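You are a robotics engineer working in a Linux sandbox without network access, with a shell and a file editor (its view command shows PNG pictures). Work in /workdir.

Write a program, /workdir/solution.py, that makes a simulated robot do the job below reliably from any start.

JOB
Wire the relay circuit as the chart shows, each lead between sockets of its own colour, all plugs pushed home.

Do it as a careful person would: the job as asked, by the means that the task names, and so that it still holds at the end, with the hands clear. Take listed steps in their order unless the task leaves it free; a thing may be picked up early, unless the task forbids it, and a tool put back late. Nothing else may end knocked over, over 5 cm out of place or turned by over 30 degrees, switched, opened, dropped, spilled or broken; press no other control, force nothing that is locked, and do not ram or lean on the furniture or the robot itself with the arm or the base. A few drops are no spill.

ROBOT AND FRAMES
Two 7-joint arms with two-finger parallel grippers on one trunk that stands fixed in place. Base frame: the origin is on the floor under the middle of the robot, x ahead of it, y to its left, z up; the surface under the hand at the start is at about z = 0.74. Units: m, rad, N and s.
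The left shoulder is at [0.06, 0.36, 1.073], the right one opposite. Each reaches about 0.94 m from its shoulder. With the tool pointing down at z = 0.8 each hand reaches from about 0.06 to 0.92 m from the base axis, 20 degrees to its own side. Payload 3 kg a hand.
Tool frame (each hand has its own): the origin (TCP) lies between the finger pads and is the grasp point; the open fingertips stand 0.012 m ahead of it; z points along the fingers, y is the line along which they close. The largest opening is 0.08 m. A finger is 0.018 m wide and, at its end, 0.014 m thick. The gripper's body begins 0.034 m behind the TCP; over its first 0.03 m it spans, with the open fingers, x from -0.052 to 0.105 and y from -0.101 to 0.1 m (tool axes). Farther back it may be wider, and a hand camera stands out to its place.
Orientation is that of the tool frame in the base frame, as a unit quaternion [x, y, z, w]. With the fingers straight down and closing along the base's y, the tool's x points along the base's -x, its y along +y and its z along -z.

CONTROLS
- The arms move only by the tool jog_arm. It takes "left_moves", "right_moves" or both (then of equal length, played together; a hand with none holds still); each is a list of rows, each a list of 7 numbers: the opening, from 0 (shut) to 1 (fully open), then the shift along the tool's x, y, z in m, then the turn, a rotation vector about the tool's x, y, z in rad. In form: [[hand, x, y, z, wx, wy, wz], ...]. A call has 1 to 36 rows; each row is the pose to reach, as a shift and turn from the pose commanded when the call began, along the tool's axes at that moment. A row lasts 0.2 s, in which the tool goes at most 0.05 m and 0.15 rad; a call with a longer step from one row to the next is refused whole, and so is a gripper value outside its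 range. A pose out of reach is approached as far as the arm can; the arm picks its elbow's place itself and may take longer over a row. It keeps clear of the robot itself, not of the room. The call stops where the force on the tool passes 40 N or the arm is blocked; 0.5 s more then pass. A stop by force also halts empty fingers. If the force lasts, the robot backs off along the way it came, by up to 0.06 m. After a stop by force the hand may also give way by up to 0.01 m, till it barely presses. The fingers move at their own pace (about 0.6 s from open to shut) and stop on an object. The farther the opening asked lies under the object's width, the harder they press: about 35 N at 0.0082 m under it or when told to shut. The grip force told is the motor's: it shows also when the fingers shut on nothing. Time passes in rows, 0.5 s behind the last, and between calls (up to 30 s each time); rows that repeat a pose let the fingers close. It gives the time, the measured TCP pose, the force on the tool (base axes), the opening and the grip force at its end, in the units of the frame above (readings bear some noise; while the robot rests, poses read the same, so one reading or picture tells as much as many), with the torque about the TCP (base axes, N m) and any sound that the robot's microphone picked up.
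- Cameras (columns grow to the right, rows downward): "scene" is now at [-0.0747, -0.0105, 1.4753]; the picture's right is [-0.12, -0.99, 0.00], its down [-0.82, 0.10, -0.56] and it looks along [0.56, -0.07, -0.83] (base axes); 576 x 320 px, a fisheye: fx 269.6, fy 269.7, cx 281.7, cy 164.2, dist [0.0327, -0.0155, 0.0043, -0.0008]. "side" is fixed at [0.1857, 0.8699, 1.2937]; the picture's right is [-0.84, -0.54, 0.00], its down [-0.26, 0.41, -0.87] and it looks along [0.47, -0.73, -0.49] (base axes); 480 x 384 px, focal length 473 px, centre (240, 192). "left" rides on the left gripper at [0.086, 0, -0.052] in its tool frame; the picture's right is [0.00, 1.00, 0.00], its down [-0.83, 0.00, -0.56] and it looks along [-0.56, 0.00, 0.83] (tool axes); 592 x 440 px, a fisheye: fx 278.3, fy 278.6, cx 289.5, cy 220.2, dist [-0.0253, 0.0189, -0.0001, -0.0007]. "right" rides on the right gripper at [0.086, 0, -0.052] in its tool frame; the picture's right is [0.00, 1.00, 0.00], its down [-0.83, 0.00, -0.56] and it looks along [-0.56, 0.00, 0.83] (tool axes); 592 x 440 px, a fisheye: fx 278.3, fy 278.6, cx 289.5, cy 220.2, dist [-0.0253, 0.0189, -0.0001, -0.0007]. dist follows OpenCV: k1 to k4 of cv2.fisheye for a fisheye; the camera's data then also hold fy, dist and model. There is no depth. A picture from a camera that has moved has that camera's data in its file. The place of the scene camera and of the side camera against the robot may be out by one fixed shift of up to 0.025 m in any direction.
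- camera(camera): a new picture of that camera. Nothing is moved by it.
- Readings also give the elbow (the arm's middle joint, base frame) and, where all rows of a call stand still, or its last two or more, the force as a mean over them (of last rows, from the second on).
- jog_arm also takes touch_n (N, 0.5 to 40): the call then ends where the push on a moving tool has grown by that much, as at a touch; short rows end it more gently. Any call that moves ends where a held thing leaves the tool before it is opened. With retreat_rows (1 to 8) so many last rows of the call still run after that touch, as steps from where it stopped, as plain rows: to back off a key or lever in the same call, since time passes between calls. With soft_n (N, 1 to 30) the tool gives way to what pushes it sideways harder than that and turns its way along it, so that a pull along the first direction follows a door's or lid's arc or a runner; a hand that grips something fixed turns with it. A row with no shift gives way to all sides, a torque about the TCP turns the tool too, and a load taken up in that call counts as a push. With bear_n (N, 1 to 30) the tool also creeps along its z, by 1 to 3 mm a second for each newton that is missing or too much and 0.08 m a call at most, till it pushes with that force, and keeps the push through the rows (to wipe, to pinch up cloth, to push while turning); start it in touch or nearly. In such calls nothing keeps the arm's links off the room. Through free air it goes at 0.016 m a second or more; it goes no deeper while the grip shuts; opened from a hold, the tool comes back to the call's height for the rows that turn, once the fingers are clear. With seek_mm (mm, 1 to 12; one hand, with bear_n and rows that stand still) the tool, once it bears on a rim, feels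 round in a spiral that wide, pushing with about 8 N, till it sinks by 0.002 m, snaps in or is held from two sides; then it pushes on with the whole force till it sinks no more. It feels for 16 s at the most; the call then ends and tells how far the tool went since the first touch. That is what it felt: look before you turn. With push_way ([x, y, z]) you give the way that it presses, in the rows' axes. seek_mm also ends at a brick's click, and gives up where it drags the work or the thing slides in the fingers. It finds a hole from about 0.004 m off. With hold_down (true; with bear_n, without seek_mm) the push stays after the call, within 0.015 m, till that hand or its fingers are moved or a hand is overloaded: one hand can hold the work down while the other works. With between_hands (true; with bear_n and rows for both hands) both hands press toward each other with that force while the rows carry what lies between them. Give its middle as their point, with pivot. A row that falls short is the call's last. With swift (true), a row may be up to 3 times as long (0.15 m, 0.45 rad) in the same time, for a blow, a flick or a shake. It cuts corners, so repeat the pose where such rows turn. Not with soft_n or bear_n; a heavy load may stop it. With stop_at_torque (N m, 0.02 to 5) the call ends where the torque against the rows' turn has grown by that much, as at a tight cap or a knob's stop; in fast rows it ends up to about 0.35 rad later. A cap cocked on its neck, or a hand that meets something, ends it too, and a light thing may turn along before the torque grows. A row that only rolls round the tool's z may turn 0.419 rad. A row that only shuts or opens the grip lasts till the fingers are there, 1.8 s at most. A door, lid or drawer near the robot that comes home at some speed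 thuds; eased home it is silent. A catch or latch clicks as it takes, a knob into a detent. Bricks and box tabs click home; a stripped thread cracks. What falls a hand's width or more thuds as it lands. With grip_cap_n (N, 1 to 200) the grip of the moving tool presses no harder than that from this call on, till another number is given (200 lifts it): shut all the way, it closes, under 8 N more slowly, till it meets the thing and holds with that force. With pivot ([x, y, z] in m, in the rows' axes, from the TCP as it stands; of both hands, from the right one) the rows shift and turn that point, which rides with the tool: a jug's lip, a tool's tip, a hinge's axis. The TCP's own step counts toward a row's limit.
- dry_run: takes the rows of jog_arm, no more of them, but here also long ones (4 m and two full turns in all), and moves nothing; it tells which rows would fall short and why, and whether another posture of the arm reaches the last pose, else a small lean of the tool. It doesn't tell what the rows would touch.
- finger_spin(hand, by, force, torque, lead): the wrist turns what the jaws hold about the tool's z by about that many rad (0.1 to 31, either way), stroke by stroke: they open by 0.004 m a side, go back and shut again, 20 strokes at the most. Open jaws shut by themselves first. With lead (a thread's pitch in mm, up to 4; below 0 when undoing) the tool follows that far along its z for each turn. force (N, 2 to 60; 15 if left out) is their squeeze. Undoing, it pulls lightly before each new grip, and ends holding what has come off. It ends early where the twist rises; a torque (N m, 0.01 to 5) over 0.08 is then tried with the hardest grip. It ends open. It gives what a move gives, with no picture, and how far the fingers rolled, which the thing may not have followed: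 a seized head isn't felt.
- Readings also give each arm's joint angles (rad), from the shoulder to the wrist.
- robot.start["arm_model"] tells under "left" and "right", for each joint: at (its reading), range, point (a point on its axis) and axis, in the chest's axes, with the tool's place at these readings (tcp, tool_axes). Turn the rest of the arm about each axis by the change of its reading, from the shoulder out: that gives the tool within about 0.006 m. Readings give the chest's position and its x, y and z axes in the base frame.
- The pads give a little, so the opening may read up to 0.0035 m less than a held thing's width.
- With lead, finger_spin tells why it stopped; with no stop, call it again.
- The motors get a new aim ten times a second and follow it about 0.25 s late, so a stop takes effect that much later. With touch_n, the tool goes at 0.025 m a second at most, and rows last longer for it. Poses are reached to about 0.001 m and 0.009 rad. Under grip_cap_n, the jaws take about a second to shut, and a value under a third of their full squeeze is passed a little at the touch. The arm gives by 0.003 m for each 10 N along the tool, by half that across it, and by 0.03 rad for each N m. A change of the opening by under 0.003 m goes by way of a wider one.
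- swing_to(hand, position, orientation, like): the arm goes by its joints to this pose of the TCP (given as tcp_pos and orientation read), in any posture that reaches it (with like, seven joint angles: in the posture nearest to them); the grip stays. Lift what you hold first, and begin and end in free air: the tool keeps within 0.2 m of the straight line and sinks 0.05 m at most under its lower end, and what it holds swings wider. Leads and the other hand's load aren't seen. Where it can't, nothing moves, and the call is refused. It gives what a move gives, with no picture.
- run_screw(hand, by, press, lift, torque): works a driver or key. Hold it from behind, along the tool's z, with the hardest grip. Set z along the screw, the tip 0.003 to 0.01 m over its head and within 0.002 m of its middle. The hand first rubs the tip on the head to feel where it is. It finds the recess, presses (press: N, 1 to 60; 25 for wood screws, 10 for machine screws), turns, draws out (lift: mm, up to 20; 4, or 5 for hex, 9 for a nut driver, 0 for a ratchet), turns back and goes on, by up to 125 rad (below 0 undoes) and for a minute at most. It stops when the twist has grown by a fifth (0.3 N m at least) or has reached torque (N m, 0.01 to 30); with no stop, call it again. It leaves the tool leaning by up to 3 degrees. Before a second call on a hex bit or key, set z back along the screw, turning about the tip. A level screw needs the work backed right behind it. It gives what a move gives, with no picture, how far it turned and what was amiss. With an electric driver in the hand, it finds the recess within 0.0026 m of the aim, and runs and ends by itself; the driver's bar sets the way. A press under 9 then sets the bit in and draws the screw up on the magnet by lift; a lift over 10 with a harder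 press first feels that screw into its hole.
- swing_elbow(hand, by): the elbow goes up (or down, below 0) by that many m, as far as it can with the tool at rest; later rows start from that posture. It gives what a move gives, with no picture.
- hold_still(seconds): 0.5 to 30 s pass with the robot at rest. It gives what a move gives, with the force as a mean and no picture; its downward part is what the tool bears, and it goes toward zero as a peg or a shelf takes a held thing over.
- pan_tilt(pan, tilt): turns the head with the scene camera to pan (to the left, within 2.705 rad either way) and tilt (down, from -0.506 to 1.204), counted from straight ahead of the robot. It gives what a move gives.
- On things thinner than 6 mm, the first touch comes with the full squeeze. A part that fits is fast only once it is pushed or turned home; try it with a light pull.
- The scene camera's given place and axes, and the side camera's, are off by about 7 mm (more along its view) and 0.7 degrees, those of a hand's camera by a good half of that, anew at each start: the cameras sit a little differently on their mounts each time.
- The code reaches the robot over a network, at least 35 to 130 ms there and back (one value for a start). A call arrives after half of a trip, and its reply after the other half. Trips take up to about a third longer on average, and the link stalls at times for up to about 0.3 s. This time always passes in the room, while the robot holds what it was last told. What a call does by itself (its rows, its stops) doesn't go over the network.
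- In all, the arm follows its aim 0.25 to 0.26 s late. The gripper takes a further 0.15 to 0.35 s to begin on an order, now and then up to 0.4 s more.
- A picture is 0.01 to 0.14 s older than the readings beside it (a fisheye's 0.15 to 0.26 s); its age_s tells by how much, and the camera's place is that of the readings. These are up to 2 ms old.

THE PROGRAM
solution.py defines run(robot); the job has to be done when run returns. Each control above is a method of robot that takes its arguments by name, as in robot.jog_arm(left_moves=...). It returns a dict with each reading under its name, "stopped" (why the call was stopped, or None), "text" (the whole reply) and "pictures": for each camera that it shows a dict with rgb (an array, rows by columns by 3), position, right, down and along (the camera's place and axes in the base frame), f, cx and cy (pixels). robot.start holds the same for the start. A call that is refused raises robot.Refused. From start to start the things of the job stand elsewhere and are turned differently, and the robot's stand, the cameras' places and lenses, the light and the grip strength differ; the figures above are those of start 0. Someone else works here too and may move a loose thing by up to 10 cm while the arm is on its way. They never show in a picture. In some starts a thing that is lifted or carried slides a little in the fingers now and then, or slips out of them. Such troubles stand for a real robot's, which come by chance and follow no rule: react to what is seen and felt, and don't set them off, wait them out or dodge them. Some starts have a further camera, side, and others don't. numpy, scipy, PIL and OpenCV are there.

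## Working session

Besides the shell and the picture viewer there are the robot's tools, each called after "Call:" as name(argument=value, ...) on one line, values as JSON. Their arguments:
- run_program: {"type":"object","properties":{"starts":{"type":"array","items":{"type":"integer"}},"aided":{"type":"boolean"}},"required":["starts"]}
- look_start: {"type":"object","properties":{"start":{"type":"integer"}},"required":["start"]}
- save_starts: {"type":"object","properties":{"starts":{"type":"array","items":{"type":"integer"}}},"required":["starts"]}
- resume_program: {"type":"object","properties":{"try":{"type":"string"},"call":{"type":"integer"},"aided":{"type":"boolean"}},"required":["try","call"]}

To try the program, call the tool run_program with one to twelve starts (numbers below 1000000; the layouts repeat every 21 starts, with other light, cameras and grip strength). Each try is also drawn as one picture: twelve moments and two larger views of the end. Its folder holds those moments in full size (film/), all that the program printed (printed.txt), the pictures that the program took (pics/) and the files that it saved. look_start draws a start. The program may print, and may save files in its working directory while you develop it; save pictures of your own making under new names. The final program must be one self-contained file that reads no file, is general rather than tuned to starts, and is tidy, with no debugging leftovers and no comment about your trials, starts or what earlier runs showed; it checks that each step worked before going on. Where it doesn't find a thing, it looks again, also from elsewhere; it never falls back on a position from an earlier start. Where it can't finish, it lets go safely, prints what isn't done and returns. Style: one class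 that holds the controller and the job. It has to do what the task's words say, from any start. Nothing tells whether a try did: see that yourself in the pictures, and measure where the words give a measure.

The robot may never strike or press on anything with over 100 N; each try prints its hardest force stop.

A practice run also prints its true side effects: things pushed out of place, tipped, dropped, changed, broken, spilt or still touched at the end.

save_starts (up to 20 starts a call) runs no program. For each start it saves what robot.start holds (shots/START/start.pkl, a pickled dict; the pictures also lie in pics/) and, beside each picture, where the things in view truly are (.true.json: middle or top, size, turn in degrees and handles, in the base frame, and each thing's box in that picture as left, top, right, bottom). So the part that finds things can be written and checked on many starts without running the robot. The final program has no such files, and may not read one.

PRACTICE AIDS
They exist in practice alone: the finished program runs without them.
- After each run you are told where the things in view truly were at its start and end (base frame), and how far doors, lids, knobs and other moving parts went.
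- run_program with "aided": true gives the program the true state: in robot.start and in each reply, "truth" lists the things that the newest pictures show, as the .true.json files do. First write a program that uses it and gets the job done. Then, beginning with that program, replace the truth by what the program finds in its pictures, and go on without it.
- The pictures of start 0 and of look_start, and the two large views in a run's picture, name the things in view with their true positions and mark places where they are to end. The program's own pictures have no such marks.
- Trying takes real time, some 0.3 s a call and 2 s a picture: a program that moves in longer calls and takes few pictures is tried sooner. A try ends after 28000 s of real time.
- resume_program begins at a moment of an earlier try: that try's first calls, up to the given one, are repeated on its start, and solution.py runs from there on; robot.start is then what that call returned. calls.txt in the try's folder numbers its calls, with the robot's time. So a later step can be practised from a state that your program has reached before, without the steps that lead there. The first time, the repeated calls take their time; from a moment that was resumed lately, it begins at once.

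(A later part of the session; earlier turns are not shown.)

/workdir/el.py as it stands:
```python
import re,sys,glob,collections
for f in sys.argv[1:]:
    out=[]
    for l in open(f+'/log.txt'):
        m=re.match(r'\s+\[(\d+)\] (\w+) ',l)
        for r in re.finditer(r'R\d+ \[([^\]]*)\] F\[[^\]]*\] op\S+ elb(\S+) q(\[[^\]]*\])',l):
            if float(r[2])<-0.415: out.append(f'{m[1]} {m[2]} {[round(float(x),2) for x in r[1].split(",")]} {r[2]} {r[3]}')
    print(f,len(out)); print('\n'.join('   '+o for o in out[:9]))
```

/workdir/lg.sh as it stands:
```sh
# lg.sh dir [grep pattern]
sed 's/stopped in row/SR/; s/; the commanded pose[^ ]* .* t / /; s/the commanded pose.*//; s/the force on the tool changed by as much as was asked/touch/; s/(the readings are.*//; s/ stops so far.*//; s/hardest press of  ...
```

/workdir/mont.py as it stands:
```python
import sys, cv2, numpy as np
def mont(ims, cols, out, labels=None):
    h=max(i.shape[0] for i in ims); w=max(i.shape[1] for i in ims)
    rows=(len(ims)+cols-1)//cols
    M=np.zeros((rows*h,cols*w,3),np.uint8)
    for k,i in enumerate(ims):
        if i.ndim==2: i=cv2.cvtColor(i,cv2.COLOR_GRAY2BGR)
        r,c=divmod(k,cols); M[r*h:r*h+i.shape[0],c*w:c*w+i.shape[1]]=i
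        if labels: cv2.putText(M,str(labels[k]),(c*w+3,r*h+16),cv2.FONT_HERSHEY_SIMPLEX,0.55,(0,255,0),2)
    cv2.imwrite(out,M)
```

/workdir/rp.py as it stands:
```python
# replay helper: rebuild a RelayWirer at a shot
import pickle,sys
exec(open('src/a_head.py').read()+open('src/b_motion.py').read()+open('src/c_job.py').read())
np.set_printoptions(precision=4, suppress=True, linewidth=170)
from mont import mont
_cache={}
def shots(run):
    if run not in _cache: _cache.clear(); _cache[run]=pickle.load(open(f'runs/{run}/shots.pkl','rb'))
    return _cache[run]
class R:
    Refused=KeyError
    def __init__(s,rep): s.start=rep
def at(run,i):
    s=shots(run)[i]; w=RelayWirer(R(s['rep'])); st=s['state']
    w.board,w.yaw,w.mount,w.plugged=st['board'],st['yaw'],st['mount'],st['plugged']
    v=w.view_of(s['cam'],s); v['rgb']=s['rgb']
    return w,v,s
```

View /workdir/runs/022_start83/film.png

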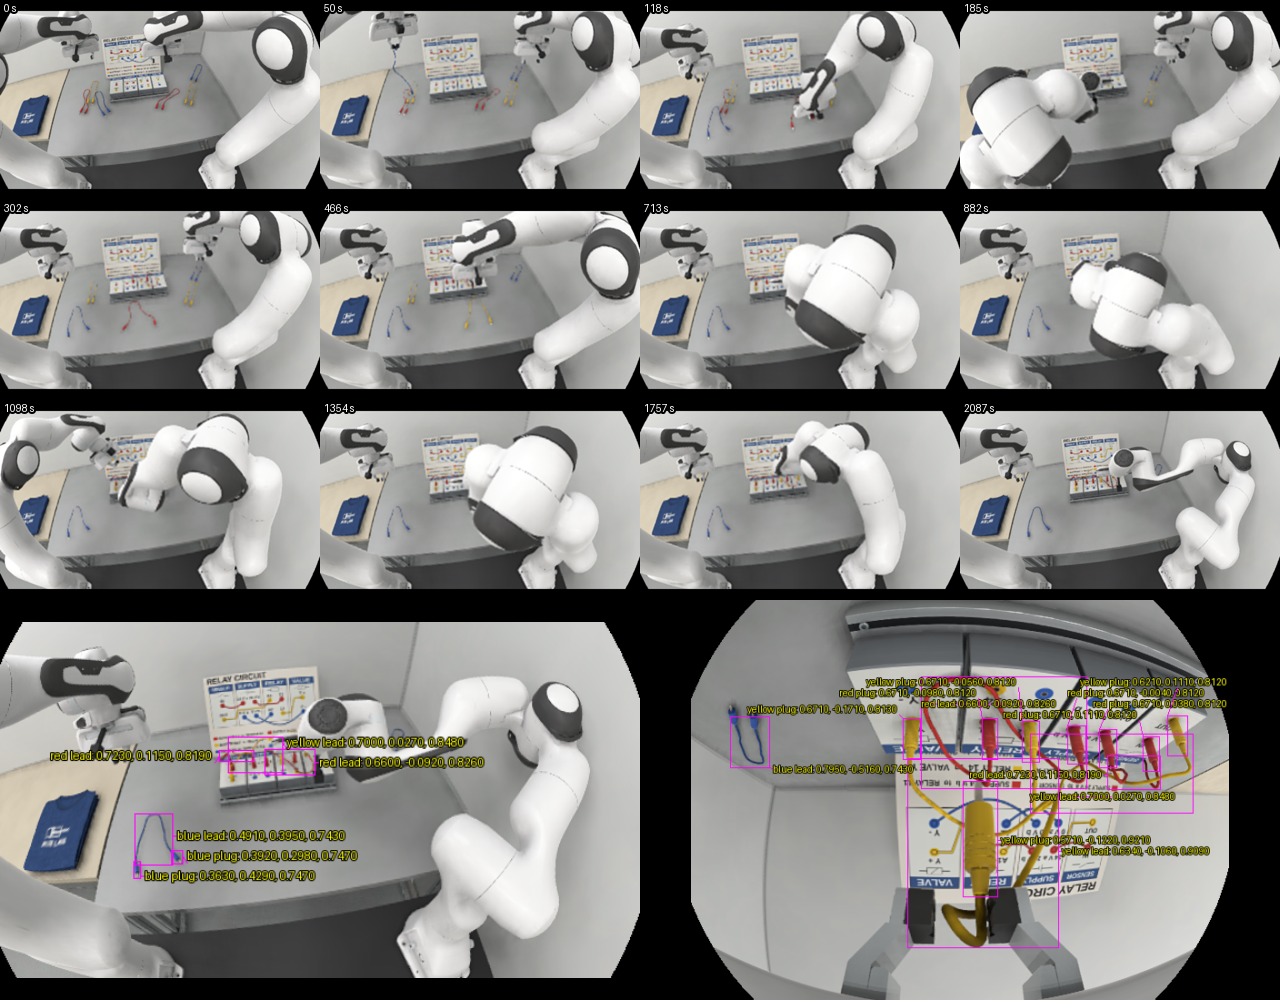

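```bash
cd /workdir && cat sv.py; sed -n 358,502p runs/022_start83/log.txt | grep "shot" | cut -c1-80 | tr '\n' ';'; echo; sed -n 1060,1092p runs/022_start83/log.txt | sed 's/real [0-9/]* //' | cut -c1-200
```

```text
import sys,pickle,re
from mont import *
# sv.py cols scale dir:selector ...   selector = python list of indices or regex on tag
cols=int(sys.argv[1]); sc=float(sys.argv[2]); ims=[];lab=[]
for a in sys.argv[3:]:
    d,sel=a.split(':'); S=pickle.load(open('runs/'+d+'/shots.pkl','rb'))
    idx=eval(sel) if sel[0] in '[r' and not sel.startswith('re') else [i for i,s in enumerate(S) if re.search(sel,s['tag'])]
    for i in idx:
        s=S[i]; im=np.ascontiguousarray(s['rgb'][:,:,::-1])
        if s['cam'] in('left','right'): im=cv2.rotate(im,cv2.ROTATE_180)
        ims.append(cv2.resize(im,None,fx=sc,fy=sc,interpolation=cv2.INTER_AREA if sc<1 else cv2.INTER_CUBIC)); lab.append(f"s{d.split('start')[1]} {i} {s['cam'][0]} {s['tag'][:18]}")
mont(ims,cols,'v/a.png',lab)
   [337] shot 72 right look_from/inspect;   [341] shot 73 left look_from/stage;   [342] shot 74 right look_from/stage;   [344] shot 75 left look_from/stage;   [345] shot 76 right look_from/stage;   [348] shot 77 left look_closely/pick;   [365] shot 78 right look_from/take_head;   [367] shot 79 right look_closely/pick;   [374] shot 80 left look_from/plug_in;   [375] shot 81 right measure_grip/connect;   [386] shot 82 right look_from/take_tail;   [388] shot 83 right look_closely/pick;   [396] shot 84 left look_from/plug_in;   [397] shot 85 right measure_grip/connect;   [411] shot 86 left look_from/plug_in;   [412] shot 87 right measure_grip/connect;   [429] shot 88 left look_from/plug_in;   [430] shot 89 right measure_grip/connect;   [446] shot 90 left look_from/plug_in;   [447] shot 91 right measure_grip/connect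;
   [969] descend t=2024.0 R2 [0.6132, -0.0977, 0.8887] F[0.4, 0.1, 0.5] op12.2 elb-0.53 q[2.3, -1.3, -1.7, -2.2, 1.2]  
   [970] descend t=2024.8 R1 [0.6123, -0.0977, 0.8589] F[-0.5, 0.6, -0.9] op12.2 elb-0.53 q[2.3, -1.3, -1.8, -2.2, 1.2]  
   [971] sweep t=2026.3 R5 [0.6351, -0.1082, 0.8431] F[0.2, -0.6, -0.8] op12.2 elb-0.53 q[2.3, -1.3, -1.8, -2.3, 1.1]  
   [972] sweep t=2034.1 R36 [0.5914, -0.0883, 0.8407] F[-0.3, 0.6, 0.2] op12.2 elb-0.52 q[2.4, -1.3, -1.8, -2.3, 1.2]  
   [973] sweep t=2035.6 R5 [0.6135, -0.0991, 0.841] F[-0.1, -0.2, 0.4] op12.2 elb-0.53 q[2.4, -1.3, -1.8, -2.3, 1.2]  
   [974] push_home t=2036.4 R1 [0.6133, -0.0979, 0.8418] F[0.5, -0.1, -0.7] op12.2 elb-0.53 q[2.3, -1.3, -1.8, -2.3, 1.2]  
   [975] push_home t=2048.4 R3 [0.6119, -0.0966, 0.8246] F[-0.24, 0.19, 7.7] op12.2 elb-0.52 q[2.4, -1.3, -1.9, -2.3, 1.2] stopped in row 3 (right hand): it sank and bears again, or is held from two s
DEPTH [-0.0015  0.0018  0.0016] None
   [976] plug_in t=2050.3 R7 [0.6115, -0.0965, 0.8546] F[-0.4, -0.4, 0.8] op12.2 elb-0.52 q[2.4, -1.3, -1.8, -2.3, 1.2]  
   [977] plug_in t=2051.9 R5 [0.5361, -0.0991, 0.9196] F[0.0, 0.1, -0.4] op12.2 elb-0.55 q[2.2, -1.2, -1.6, -2.2, 1.3]  
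   [978] look_from t=2056.5 L20 [0.6189, 0.0743, 1.0111] F[0.05, -0.43, 0.14] op21.2 elb0.32 q[0.2, 0.4, 0.1, 0.7, 1.2]  
   [979] shot 169 left look_from/plug_in
   [980] shot 170 right measure_grip/connect
FIT [ 0.0097 -0.      0.0231] 40.51538539293335 22
   [981] swing t=2060.7 L0 [0.5197, 0.3704, 1.0403] F[-0.1, 0.2, 0.8] op21.2 elb0.36 q[0.1, -0.1, -0.1, -0.0, 1.3]  
   [982] descend t=2062.9 R8 [0.6086, -0.1467, 1.14] F[-0.3, 1.0, -0.7] op12.2 elb-0.57 q[2.1, -1.2, -1.2, -1.7, 1.4]  
   [983] descend t=2065.0 R6 [0.7736, -0.2046, 1.1265] F[-0.6, 0.4, -1.7] op12.2 elb-0.53 q[2.3, -1.2, -1.4, -1.8, 1.2]  
   [984] descend t=2067.0 R7 [0.7664, -0.1519, 0.9397] F[0.0, 0.1, 1.8] op12.2 elb-0.52 q[2.4, -1.4, -1.7, -2.1, 1.1]  
   [985] descend t=2068.8 R6 [0.6131, -0.0984, 0.9229] F[0.1, -0.3, -0.5] op12.2 elb-0.54 q[2.3, -1.3, -1.6, -2.1, 1.3]  
   [986] descend t=2069.7 R2 [0.6133, -0.0973, 0.8898] F[-1.0, 0.2, 1.0] op12.2 elb-0.53 q[2.3, -1.3, -1.7, -2.2, 1.2]  
   [987] descend t=2070.6 R1 [0.6139, -0.1008, 0.8596] F[-0.3, -0.5, -0.2] op12.2 elb-0.54 q[2.3, -1.3, -1.8, -2.2, 1.2]  
   [988] sweep t=2072.2 R5 [0.6353, -0.0863, 0.8415] F[-1.2, 1.0, -0.1] op12.2 elb-0.52 q[2.4, -1.4, -1.8, -2.3, 1.2]  
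   [989] sweep t=2076.7 R36 [0.5659, -0.1393, 0.8417] F[-0.2, 0.2, 0.2] op12.2 elb-0.57 q[2.2, -1.3, -1.8, -2.3, 1.2] stopped in row 20 (right hand): the arm was blocked (forearm on something outside)
   [990] sweep t=2077.8 R11 [0.5647, -0.1382, 0.8512] F[0.1, -0.5, -0.4] op12.2 elb-0.57 q[2.2, -1.3, -1.8, -2.3, 1.2] stopped in row 3 (right hand): the arm was blocked; the commanded pose is now the
VALVE Y+ to RELAY 14: the right hand didn't get through: stopped in row 3 (right hand): the arm was blocked; the commanded pose is now the measured one
   [991] recover t=2078.9 R7 [0.5634, -0.1361, 0.8603] F[-0.2, -0.2, 0.1] op12.2 elb-0.57 q[2.2, -1.3, -1.8, -2.3, 1.2] stopped in row 3 (right hand): the arm was blocked (forearm on something outside
   [992] grip t=2080.0 R1 [0.5633, -0.1358, 0.86] F[-0.04, -0.05, -0.52] op21.0 elb-0.57 q[2.2, -1.3, -1.8, -2.3, 1.2]   the right forearm leant on something, up to 20 N: stops so far:3
   [993] swing t=2080.8 R4 [0.5615, -0.1351, 0.8628] F[0.3, 0.1, -0.3] op21.0 elb-0.57 q[2.2, -1.3, -1.8, -2.3, 1.2] stopped in row 2 (right hand): the arm was blocked; the commanded pose is now the m
   [994] swing t=2082.6 R0 [0.5619, -0.1334, 0.8651] F[0.9, 0.6, 0.5] op21.0 elb-0.56 q[2.2, -1.2, -1.8, -2.2, 1.2] stopped (right hand): the arm was blocked (forearm on something outside); the comman
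   [995] swing t=2083.9 R11 [0.5606, -0.1325, 0.9426] F[0.3, -0.4, -0.3] op21.0 elb-0.57 q[2.1, -1.2, -1.6, -2.0, 1.2] stopped in row 4 (right hand): the arm was blocked (hand on something outside); t
   [996] swing t=2084.8 R2 [0.561, -0.1317, 0.9463] F[-0.5, -0.2, -0.3] op21.0 elb-0.57 q[2.1, -1.2, -1.6, -2.0, 1.2] stopped in row 2 (right hand): the arm was blocked; the commanded pose is now the 
   [997] swing t=2085.9 R0 [0.5611, -0.1322, 0.9503] F[0.7, 0.2, 0.9] op21.0 elb-0.57 q[2.1, -1.2, -1.6, -2.0, 1.2] stopped (right hand): the arm was blocked; the commanded pose is now the measured on
   [998] swing t=2086.9 R9 [0.5589, -0.1308, 0.958] F[-0.3, 0.5, 0.6] op21.0 elb-0.57 q[2.1, -1.1, -1.5, -2.0, 1.2] stopped in row 3 (right hand): the arm was blocked (forearm on something outside); t
```

```bash
cd /workdir && python3 sv.py 3 0.85 "022_start83:[72,82,85,87,89,91]"; python3 el.py runs/022_start83; grep -n "elb-0.[45]" runs/022_start83/log.txt | head -1 | cut -d: -f1
```

```text
runs/022_start83 64
   492 set_down [0.37, -0.17, 0.78] -0.45 [2.6, -0.8, -2.2, -0.4, 1.1]
   493 lower [0.37, -0.17, 0.76] -0.45 [2.6, -0.8, -2.3, -0.4, 1.1]
   494 grip [0.37, -0.17, 0.76] -0.45 [2.6, -0.8, -2.3, -0.4, 1.1]
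   495 let_go [0.37, -0.17, 0.81] -0.46 [2.5, -0.7, -2.1, -0.3, 1.2]
   496 swing [0.37, -0.17, 1.0] -0.44 [2.0, -0.4, -1.5, -0.0, 1.6]
   927 descend [0.77, -0.2, 1.13] -0.42 [2.4, -0.5, -2.1, -1.2, 0.5]
   928 descend [0.77, -0.15, 0.94] -0.45 [2.6, -0.9, -2.1, -1.9, 0.6]
   929 descend [0.61, -0.1, 0.92] -0.45 [2.4, -0.7, -1.9, -2.0, 0.8]
   930 descend [0.61, -0.1, 0.89] -0.47 [2.4, -0.9, -1.9, -2.1, 0.9]
534
```

View /workdir/v/a.png

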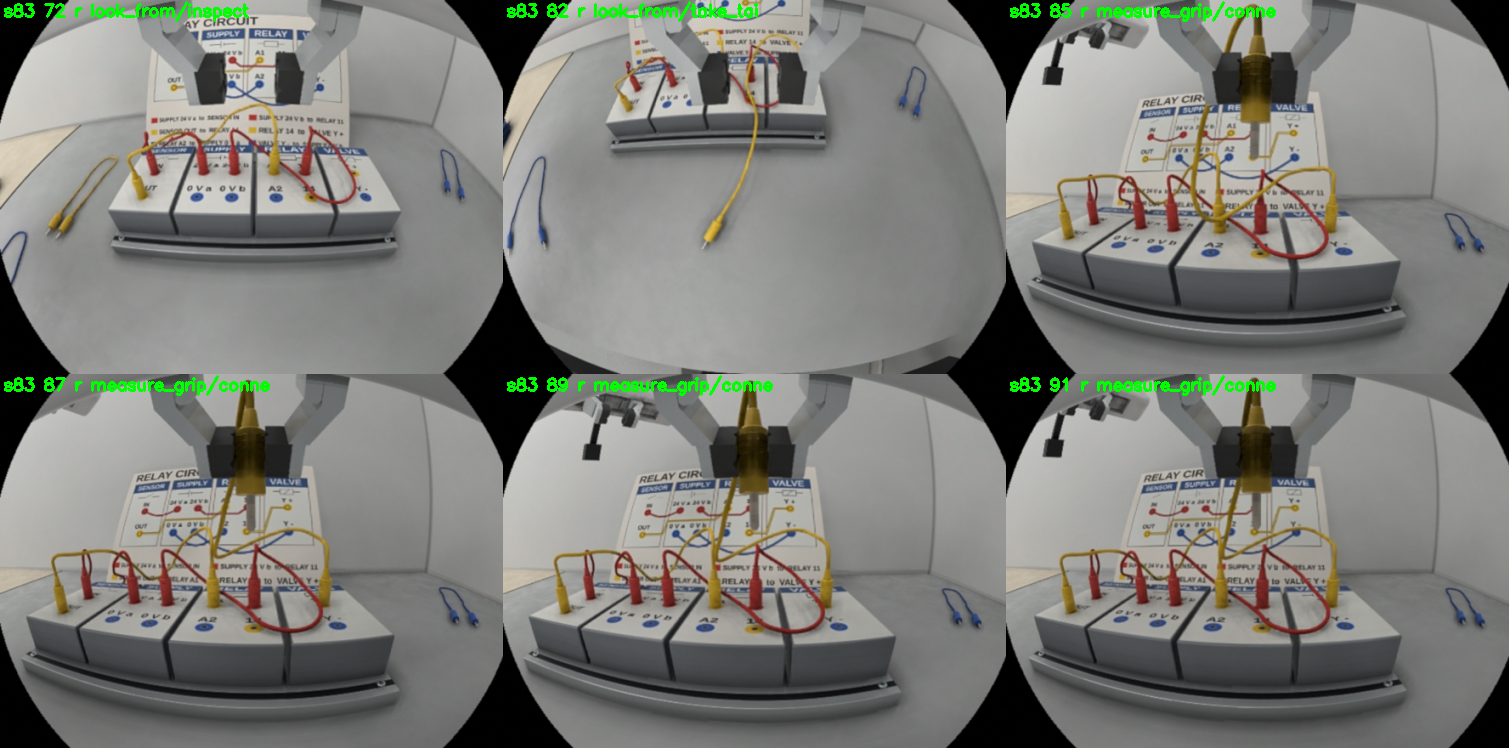

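```bash
cd /workdir && sed -n 893,1015p runs/022_start83/log.txt | grep -v "shot\|settle\| L[0-9]" | sed 's/real [0-9/]* //; s/stopped in row.*//' | cut -c1-135 | head -90
```

```text
VALVE Y+ to RELAY 14: the plug didn't go home in RELAY 14
   [817] recover t=1669.1 R6 [0.6117, -0.0995, 0.9109] F[-0.3, -0.1, 0.3] op12.1 elb-0.13 q[1.5, 0.7, -1.0, 0.1, -0.4]  
   [818] set_down t=1674.0 R21 [0.3721, -0.1694, 0.7787] F[0.4, -0.1, 0.0] op12.1 elb-0.16 q[1.2, 0.6, -0.7, 0.7, 1.3]  
   [819] lower t=1675.7 R6 [0.3716, -0.1698, 0.7576] F[0.1, 1.1, 0.1] op12.1 elb-0.16 q[1.1, 0.7, -0.7, 0.7, 1.3]  
   [820] grip t=1676.9 R1 [0.3717, -0.1697, 0.7577] F[0.01, -0.01, 0.16] op20.9 elb-0.16 q[1.1, 0.7, -0.7, 0.7, 1.3]  
   [821] let_go t=1677.8 R2 [0.3708, -0.1688, 0.8064] F[0.4, 0.3, 0.2] op20.9 elb-0.18 q[1.2, 0.6, -0.8, 0.6, 1.3]  
   [822] swing t=1679.4 R5 [0.372, -0.1722, 0.9989] F[0.0, 1.2, 0.0] op20.9 elb-0.33 q[1.3, 0.0, -1.0, 0.3, 1.6]  
   [823] swing t=1682.5 R0 [0.5199, -0.4309, 1.0399] F[-0.4, 0.4, -0.4] op20.9 elb-0.37 q[-0.1, -0.1, -0.1, -0.0, 1.3]  
   [824] swing t=1684.2 R0 [0.4343, -0.1108, 1.0031] F[-0.2, 0.0, 0.1] op20.9 elb-0.33 q[0.3, -0.1, 0.3, 0.1, 1.1]  
   [825] look_from t=1685.4 R3 [0.4353, -0.1112, 1.0017] F[0.0, -0.26, 0.21] op20.9 elb-0.33 q[0.3, -0.1, 0.3, 0.1, 1.1]  
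   [827] look_closely t=1690.6 R22 [0.455, -0.1544, 0.8247] F[0.4, 0.19, -0.54] op50.3 elb-0.26 q[0.3, 0.4, 0.4, -0.9, 1.2]  
   [829] pick t=1692.1 R3 [0.4501, -0.1522, 0.7788] F[0.7, -1.1, -0.4] op26.1 elb-0.25 q[0.4, 0.5, 0.3, -1.0, 1.1]  
   [831] lower t=1695.8 R14 [0.4517, -0.1504, 0.7551] F[-0.3, 0.2, 0.1] op26.3 elb-0.24 q[0.4, 0.6, 0.3, -1.0, 1.1] 
   [832] grip t=1697.0 R1 [0.4517, -0.1505, 0.7551] F[0.16, 0.13, 0.37] op11.8 elb-0.24 q[0.4, 0.6, 0.3, -1.0, 1.1]  
   [833] pick t=1698.1 R3 [0.4524, -0.1517, 0.8143] F[0.7, -0.2, 0.1] op12.8 elb-0.26 q[0.4, 0.4, 0.4, -0.9, 1.1]  
   [834] plug_in t=1705.3 R26 [0.5343, -0.0984, 0.9213] F[0.3, 0.5, 0.5] op12.0 elb-0.14 q[1.8, 0.6, -1.3, -0.2, -0.3]  
FIT [ 0.0097 -0.      0.0237] 45.662258257778305 28
   [839] descend t=1716.2 R8 [0.6089, -0.1476, 1.1385] F[-0.2, 0.6, -1.1] op12.0 elb-0.27 q[2.5, 0.3, -2.2, -0.2, 0.2]  
   [840] descend t=1719.0 R6 [0.7735, -0.2032, 1.1258] F[-1.3, 0.7, -2.5] op12.0 elb-0.27 q[0.9, 0.3, -0.7, 0.1, 0.2]  
   [841] descend t=1721.7 R7 [0.7644, -0.1545, 0.9412] F[0.3, 0.5, -0.8] op12.0 elb-0.21 q[0.8, 0.7, -0.6, 0.2, -0.1]  
   [842] descend t=1723.8 R6 [0.6116, -0.0982, 0.9247] F[0.3, 0.4, -0.9] op12.0 elb-0.15 q[1.4, 0.6, -0.9, 0.4, -0.3]  
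   [843] descend t=1724.8 R2 [0.6102, -0.0993, 0.8874] F[-0.3, -0.2, -0.3] op12.0 elb-0.14 q[1.3, 0.7, -0.8, 0.4, -0.3]  
   [844] descend t=1725.5 R1 [0.6097, -0.0973, 0.859] F[-0.3, 0.6, 0.5] op12.0 elb-0.13 q[1.3, 0.7, -0.7, 0.4, -0.4]  
   [845] push_home t=1726.5 R2 [0.6105, -0.0979, 0.8423] F[0.2, -0.1, -1.3] op12.0 elb-0.13 q[1.2, 0.7, -0.7, 0.3, -0.4]  
   [846] push_home t=1739.0 R3 [0.6104, -0.0971, 0.8243] F[-0.42, 0.25, 7.88] op12.1 elb-0.11 q[1.2, 0.8, -0.6, 0.4, -0.5] 
DEPTH [-0.0003  0.0013  0.0007] None
   [847] plug_in t=1740.9 R7 [0.6111, -0.0963, 0.8546] F[-0.6, -0.3, -0.6] op12.1 elb-0.12 q[1.3, 0.8, -0.7, 0.4, -0.4]  
   [848] plug_in t=1742.6 R5 [0.5369, -0.0994, 0.9184] F[0.5, 0.5, 0.2] op12.1 elb-0.15 q[1.7, 0.5, -1.0, 0.6, -0.3]  
FIT [ 0.0091 -0.      0.0207] 48.95170426782547 26
   [853] descend t=1753.3 R8 [0.6076, -0.1462, 1.1411] F[0.1, 0.5, -1.5] op12.1 elb-0.2 q[2.3, 0.5, -1.8, 0.6, 0.2]  
   [854] descend t=1755.0 R6 [0.7705, -0.2054, 1.1246] F[-1.1, 0.1, -1.7] op12.1 elb-0.22 q[1.2, 0.4, -1.0, 0.5, 0.1]  
   [855] descend t=1757.0 R7 [0.7656, -0.1544, 0.9401] F[-0.1, 0.3, 0.2] op12.1 elb-0.2 q[0.8, 0.7, -0.5, 0.6, -0.2]  
   [856] descend t=1758.8 R6 [0.6125, -0.0979, 0.9195] F[0.7, 0.2, 0.2] op12.1 elb-0.16 q[1.2, 0.6, -0.6, 0.9, -0.4]  
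   [857] descend t=1759.7 R2 [0.6119, -0.0986, 0.8869] F[0.7, 0.7, -0.3] op12.1 elb-0.16 q[1.1, 0.6, -0.5, 0.8, -0.5]  
   [858] descend t=1760.7 R2 [0.6099, -0.0968, 0.8558] F[-0.5, 1.6, 0.3] op12.1 elb-0.15 q[1.1, 0.7, -0.4, 0.7, -0.5]  
   [859] sweep t=1761.8 R3 [0.611, -0.0985, 0.8399] F[-0.2, -0.3, 0.2] op12.1 elb-0.15 q[1.0, 0.7, -0.4, 0.7, -0.5]  
   [860] sweep t=1769.6 R36 [0.5839, -0.1296, 0.8386] F[0.3, -0.6, 0.3] op12.1 elb-0.13 q[1.2, 0.7, -0.6, 0.4, -0.6]  
   [861] sweep t=1775.0 R24 [0.6127, -0.0984, 0.8388] F[-0.2, 0.3, -0.1] op12.1 elb-0.1 q[1.4, 0.9, -0.9, 0.1, -0.5]  
   [862] push_home t=1775.7 R1 [0.6111, -0.0993, 0.8402] F[1.2, 0.6, -0.3] op12.1 elb-0.1 q[1.4, 0.9, -0.9, 0.1, -0.5]  
   [865] push_home t=1787.0 R3 [0.6112, -0.0982, 0.8227] F[-0.84, 0.7, 8.0] op12.1 elb-0.08 q[1.4, 1.0, -0.8, 0.1, -0.5] 
DEPTH [-0.      0.0002  0.0021] None
   [866] plug_in t=1789.0 R7 [0.6121, -0.0986, 0.8518] F[0.3, -0.3, 0.1] op12.1 elb-0.1 q[1.4, 0.9, -0.9, 0.1, -0.5]  
   [867] plug_in t=1790.5 R5 [0.5344, -0.0965, 0.9211] F[0.0, 0.4, 0.0] op12.1 elb-0.15 q[1.8, 0.6, -1.2, 0.2, -0.3]  
FIT [ 0.0082 -0.      0.0186] 54.19365252619475 29
   [873] descend t=1802.5 R8 [0.6103, -0.1473, 1.1385] F[-1.1, 0.3, -0.5] op12.1 elb-0.22 q[2.3, 0.5, -1.9, 0.1, -0.0]  
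   [874] descend t=1804.2 R6 [0.7699, -0.2037, 1.126] F[-1.4, 1.1, -3.4] op12.1 elb-0.25 q[1.0, 0.4, -0.8, 0.1, -0.0]  
   [875] descend t=1806.2 R7 [0.7692, -0.1554, 0.9382] F[0.3, -0.1, 0.5] op12.1 elb-0.18 q[0.9, 0.8, -0.6, 0.2, -0.3]  
   [876] descend t=1808.1 R6 [0.6101, -0.0982, 0.921] F[0.1, -0.3, -0.4] op12.1 elb-0.13 q[1.5, 0.7, -0.9, 0.4, -0.4]  
   [877] descend t=1809.0 R2 [0.6103, -0.0982, 0.8812] F[0.1, 0.5, -0.9] op12.1 elb-0.11 q[1.4, 0.8, -0.8, 0.4, -0.5]  
   [878] descend t=1809.8 R1 [0.6112, -0.0976, 0.8544] F[-0.4, 0.3, -0.2] op12.1 elb-0.11 q[1.3, 0.8, -0.7, 0.4, -0.5]  
   [879] sweep t=1811.3 R5 [0.6322, -0.1087, 0.835] F[0.0, 0.4, 1.9] op12.1 elb-0.11 q[1.2, 0.9, -0.7, 0.4, -0.6]  
   [880] sweep t=1812.5 R36 [0.626, -0.1056, 0.835] F[-0.5, 0.5, 1.4] op12.1 elb-0.1 q[1.3, 0.9, -0.7, 0.4, -0.6] 
   [881] sweep t=1814.3 R6 [0.6119, -0.0989, 0.8648] F[0.0, 0.1, -0.2] op12.1 elb-0.11 q[1.4, 0.8, -0.8, 0.4, -0.5]  
   [882] push_home t=1815.4 R3 [0.6093, -0.098, 0.8369] F[0.3, 0.6, 0.1] op12.1 elb-0.1 q[1.3, 0.9, -0.7, 0.4, -0.6]  
   [884] push_home t=1828.8 R3 [0.61, -0.0969, 0.8198] F[-0.07, -0.8, 7.84] op12.1 elb-0.07 q[1.4, 1.0, -0.8, 0.4, -0.6] 
DEPTH [-0.0006  0.0015  0.0021] None
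   [885] plug_in t=1830.8 R7 [0.6102, -0.097, 0.8507] F[1.2, 0.4, 0.3] op12.1 elb-0.08 q[1.5, 1.0, -0.9, 0.3, -0.5]  
   [886] plug_in t=1832.3 R5 [0.5359, -0.0981, 0.9175] F[0.4, -0.9, 0.3] op12.1 elb-0.15 q[1.8, 0.6, -1.1, 0.3, -0.3]  
FIT [ 0.0091 -0.      0.0179] 57.21446660991795 28
   [891] descend t=1843.4 R8 [0.6091, -0.1448, 1.1393] F[1.1, -0.1, 0.7] op12.1 elb-0.21 q[2.2, 0.5, -1.8, 0.3, -0.1]  
   [892] descend t=1845.1 R6 [0.7709, -0.204, 1.1263] F[-2.4, 0.7, -4.0] op12.1 elb-0.24 q[1.0, 0.4, -0.9, 0.2, -0.1]  
   [893] descend t=1847.1 R7 [0.7679, -0.1563, 0.9408] F[-0.7, 0.1, -0.3] op12.1 elb-0.19 q[0.9, 0.8, -0.6, 0.3, -0.4]  
   [894] descend t=1849.0 R6 [0.6129, -0.0995, 0.9174] F[1.0, 0.7, -0.5] op12.1 elb-0.13 q[1.4, 0.7, -0.8, 0.6, -0.5]  
   [895] descend t=1850.0 R2 [0.6102, -0.0985, 0.8823] F[0.0, -0.2, -0.5] op12.1 elb-0.12 q[1.3, 0.8, -0.7, 0.5, -0.6]  
   [896] descend t=1850.7 R1 [0.6124, -0.0997, 0.8543] F[0.1, -0.4, -0.2] op12.1 elb-0.1 q[1.3, 0.9, -0.7, 0.5, -0.6]  
   [897] sweep t=1852.3 R5 [0.6325, -0.087, 0.836] F[-0.2, 0.5, -0.5] op12.1 elb-0.1 q[1.3, 0.9, -0.7, 0.4, -0.6]  
   [898] sweep t=1855.1 R36 [0.5874, -0.1078, 0.8364] F[0.1, -0.3, -0.4] op12.1 elb-0.06 q[1.6, 1.1, -1.1, -0.1, -0.6]   right hand out
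   [899] sweep t=1857.0 R7 [0.6116, -0.0982, 0.8664] F[0.4, 0.7, -0.1] op12.1 elb-0.07 q[1.6, 1.1, -1.1, -0.1, -0.5]  
   [900] push_home t=1858.2 R3 [0.6101, -0.0991, 0.8362] F[0.6, 0.3, -0.1] op12.1 elb-0.06 q[1.5, 1.1, -1.0, -0.1, -0.6]  
   [902] push_home t=1877.5 R3 [0.611, -0.0982, 0.8196] F[-0.35, 1.82, 7.65] op12.1 elb-0.05 q[1.6, 1.2, -1.0, 0.0, -0.6]   right hand 
DEPTH [-0.0004  0.0002  0.002 ] None
   [903] plug_in t=1879.5 R7 [0.6138, -0.1005, 0.8458] F[0.8, 0.4, -0.1] op12.1 elb-0.05 q[1.6, 1.2, -1.1, -0.0, -0.6]  
VALVE Y+ to RELAY 14: the plug didn't go home in RELAY 14
   [904] recover t=1881.2 R6 [0.6124, -0.1017, 0.9054] F[0.4, 0.5, 0.3] op12.1 elb-0.08 q[1.6, 1.0, -1.2, -0.1, -0.5]  
   [905] set_down t=1886.2 R22 [0.3718, -0.1711, 0.7776] F[0.2, 0.8, 0.1] op12.1 elb-0.18 q[1.1, 0.6, -0.6, 0.6, 1.3]  
   [906] lower t=1888.0 R6 [0.3724, -0.1716, 0.7609] F[0.3, 0.0, 0.6] op12.1 elb-0.17 q[1.1, 0.7, -0.6, 0.7, 1.3]  
   [907] grip t=1889.1 R1 [0.3724, -0.1715, 0.7605] F[-0.07, -0.02, 0.22] op20.8 elb-0.17 q[1.1, 0.7, -0.6, 0.7, 1.3]  
   [908] let_go t=1890.1 R2 [0.3728, -0.1704, 0.8091] F[-0.1, -0.4, 0.3] op20.8 elb-0.19 q[1.1, 0.5, -0.7, 0.6, 1.3]  
   [909] swing t=1891.6 R5 [0.3722, -0.1718, 1.0014] F[-0.2, -0.2, -0.2] op20.8 elb-0.33 q[1.2, -0.0, -0.8, 0.3, 1.6]  
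   [910] swing t=1894.5 R0 [0.5198, -0.4306, 1.0402] F[-0.2, -0.6, -0.1] op20.8 elb-0.37 q[0.1, -0.1, -0.2, -0.0, 1.3]  
   [911] swing t=1896.1 R0 [0.4345, -0.1107, 1.0024] F[0.0, -0.4, 0.6] op20.8 elb-0.32 q[0.2, -0.1, 0.3, 0.1, 1.1]  
   [912] look_from t=1897.3 R3 [0.4349, -0.1108, 1.0026] F[0.01, -0.25, 0.0] op20.8 elb-0.33 q[0.2, -0.1, 0.3, 0.2, 1.0]  
   [914] look_closely t=1902.8 R22 [0.4559, -0.1548, 0.8257] F[0.01, -0.04, -0.63] op49.8 elb-0.26 q[0.4, 0.4, 0.3, -0.9, 1.2]  
   [916] pick t=1904.3 R3 [0.4567, -0.1565, 0.7804] F[0.0, -0.1, -0.3] op25.9 elb-0.25 q[0.4, 0.5, 0.3, -1.0, 1.1]  
   [918] lower t=1907.6 R13 [0.4563, -0.153, 0.7551] F[-0.5, 0.6, 1.1] op25.9 elb-0.24 q[0.4, 0.6, 0.3, -1.0, 1.1] 
   [919] grip t=1909.1 R1 [0.4563, -0.153, 0.755] F[0.06, 0.2, 0.04] op12.2 elb-0.24 q[0.4, 0.6, 0.3, -1.0, 1.1]  
   [920] pick t=1910.3 R3 [0.4558, -0.1529, 0.8147] F[-0.6, -0.7, -0.3] op12.2 elb-0.26 q[0.4, 0.4, 0.3, -0.9, 1.2]  
   [921] plug_in t=1917.4 R26 [0.5359, -0.0987, 0.9213] F[0.4, -0.7, -0.2] op12.1 elb-0.14 q[1.8, 0.6, -1.3, -0.2, -0.3]  
FIT [ 0.0105 -0.      0.0221] 45.03670660978629 29
   [926] descend t=1928.3 R8 [0.6065, -0.1476, 1.1394] F[-0.3, 0.1, -0.2] op12.2 elb-0.27 q[2.5, 0.3, -2.2, -0.2, 0.2]  
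```

```bash
cd /workdir && cat > dp.py <<'E'
import re,sys,glob,numpy as np,collections
order=["R11","24b","24a","SIN","A1","SOUT","Y+","R14","Y-","0Vb","A2","0Va"]
for run in sys.argv[1:]:
    for f in sorted(glob.glob(f'runs/{run}_start*/log.txt')):
        k=0; out=collections.defaultdict(list)
        for l in open(f):
            m=re.match(r'CONNECTED (\d+)',l)
            if m: k=int(m[1])
            if "free plug couldn't be had" in l: k-=k%2
            m=re.match(r'DEPTH \[([^\]]*)\] (\S+)',l)
            if m:
                z=float(m[1].split()[2])*1000
                if m[2]=='snap': k+=1
                else: out[order[min(k,11)]].append('%.1f'%z)
        if out: print(f.split('/')[1],'; '.join(n+': '+' '.join(v) for n,v in out.items()))
E
python3 dp.py 013 016 017 019 020 022; cat slack.py
```

```text
013_start1 A2: 2.6 3.3
013_start14 Y+: 3.7
013_start5 Y-: 3.7; 0Va: 5.5
016_start30 A1: 8.4
016_start33 A2: 3.2 3.2 2.5 1.8
016_start34 R14: 1.8 2.2
016_start36 0Va: 7.2 12.5
016_start37 Y-: 2.3
016_start38 SIN: 6.0; 0Va: 4.0
016_start39 A1: 1.6 1.8 1.6 2.7 1.7 3.3 2.9 3.5 2.9 2.7 2.7 2.7 2.1 2.4 2.0 1.4 2.3 1.7
017_start42 0Va: 16.9
017_start48 24b: 3.7
017_start53 Y+: 3.3
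017_start54 0Va: 2.2
017_start56 A2: 1.3
017_start60 Y-: 2.0
020_start44 0Vb: 2.1
020_start46 A1: 2.5 2.3
020_start47 A1: 2.0
020_start51 0Va: 4.3
020_start59 A1: 3.8; R14: 5.3 4.1
020_start61 SOUT: 4.6
022_start70 0Va: 15.7
022_start75 A1: 3.4; Y-: 2.4
022_start79 24a: 3.5; A2: 1.9
022_start83 A1: 1.9; R14: 2.5 2.5 2.4 3.1 4.3 1.8 1.5 2.4 2.2 2.0 1.8 1.6 2.0 1.6 1.2 0.7 2.1 2.1 2.0 3.8 1.6 1.6
from rp import *
import glob
k=int(sys.argv[1]); ims=[];lab=[]
for d in sorted(sum([glob.glob(f'runs/{r}_start*') for r in sys.argv[2:]],[])):
    run=d[5:]; S=shots(run)
    idx=[i for i,s in enumerate(S) if s['tag'].endswith('inspect') and len(s['state']['plugged'])==2*k]
    if not idx: continue
    w,v,s=at(run,idx[0]); p=w.on_bench(0.01,0,0.08)
    u=project(v,p).round().astype(int)
    im=np.ascontiguousarray(v['rgb'][u[1]-85:u[1]+85,u[0]-160:u[0]+160,::-1])
    ims.append(cv2.rotate(cv2.resize(im,None,fx=1.4,fy=1.4,interpolation=cv2.INTER_CUBIC),cv2.ROTATE_180)); lab.append(run)
mont(ims,4,'v/a.png',lab)
```

```bash
cd /workdir && python3 slack.py 1 020 022 && cp v/a.png v/b.png && python3 slack.py 2 020 022
```

```text
(no output)
```

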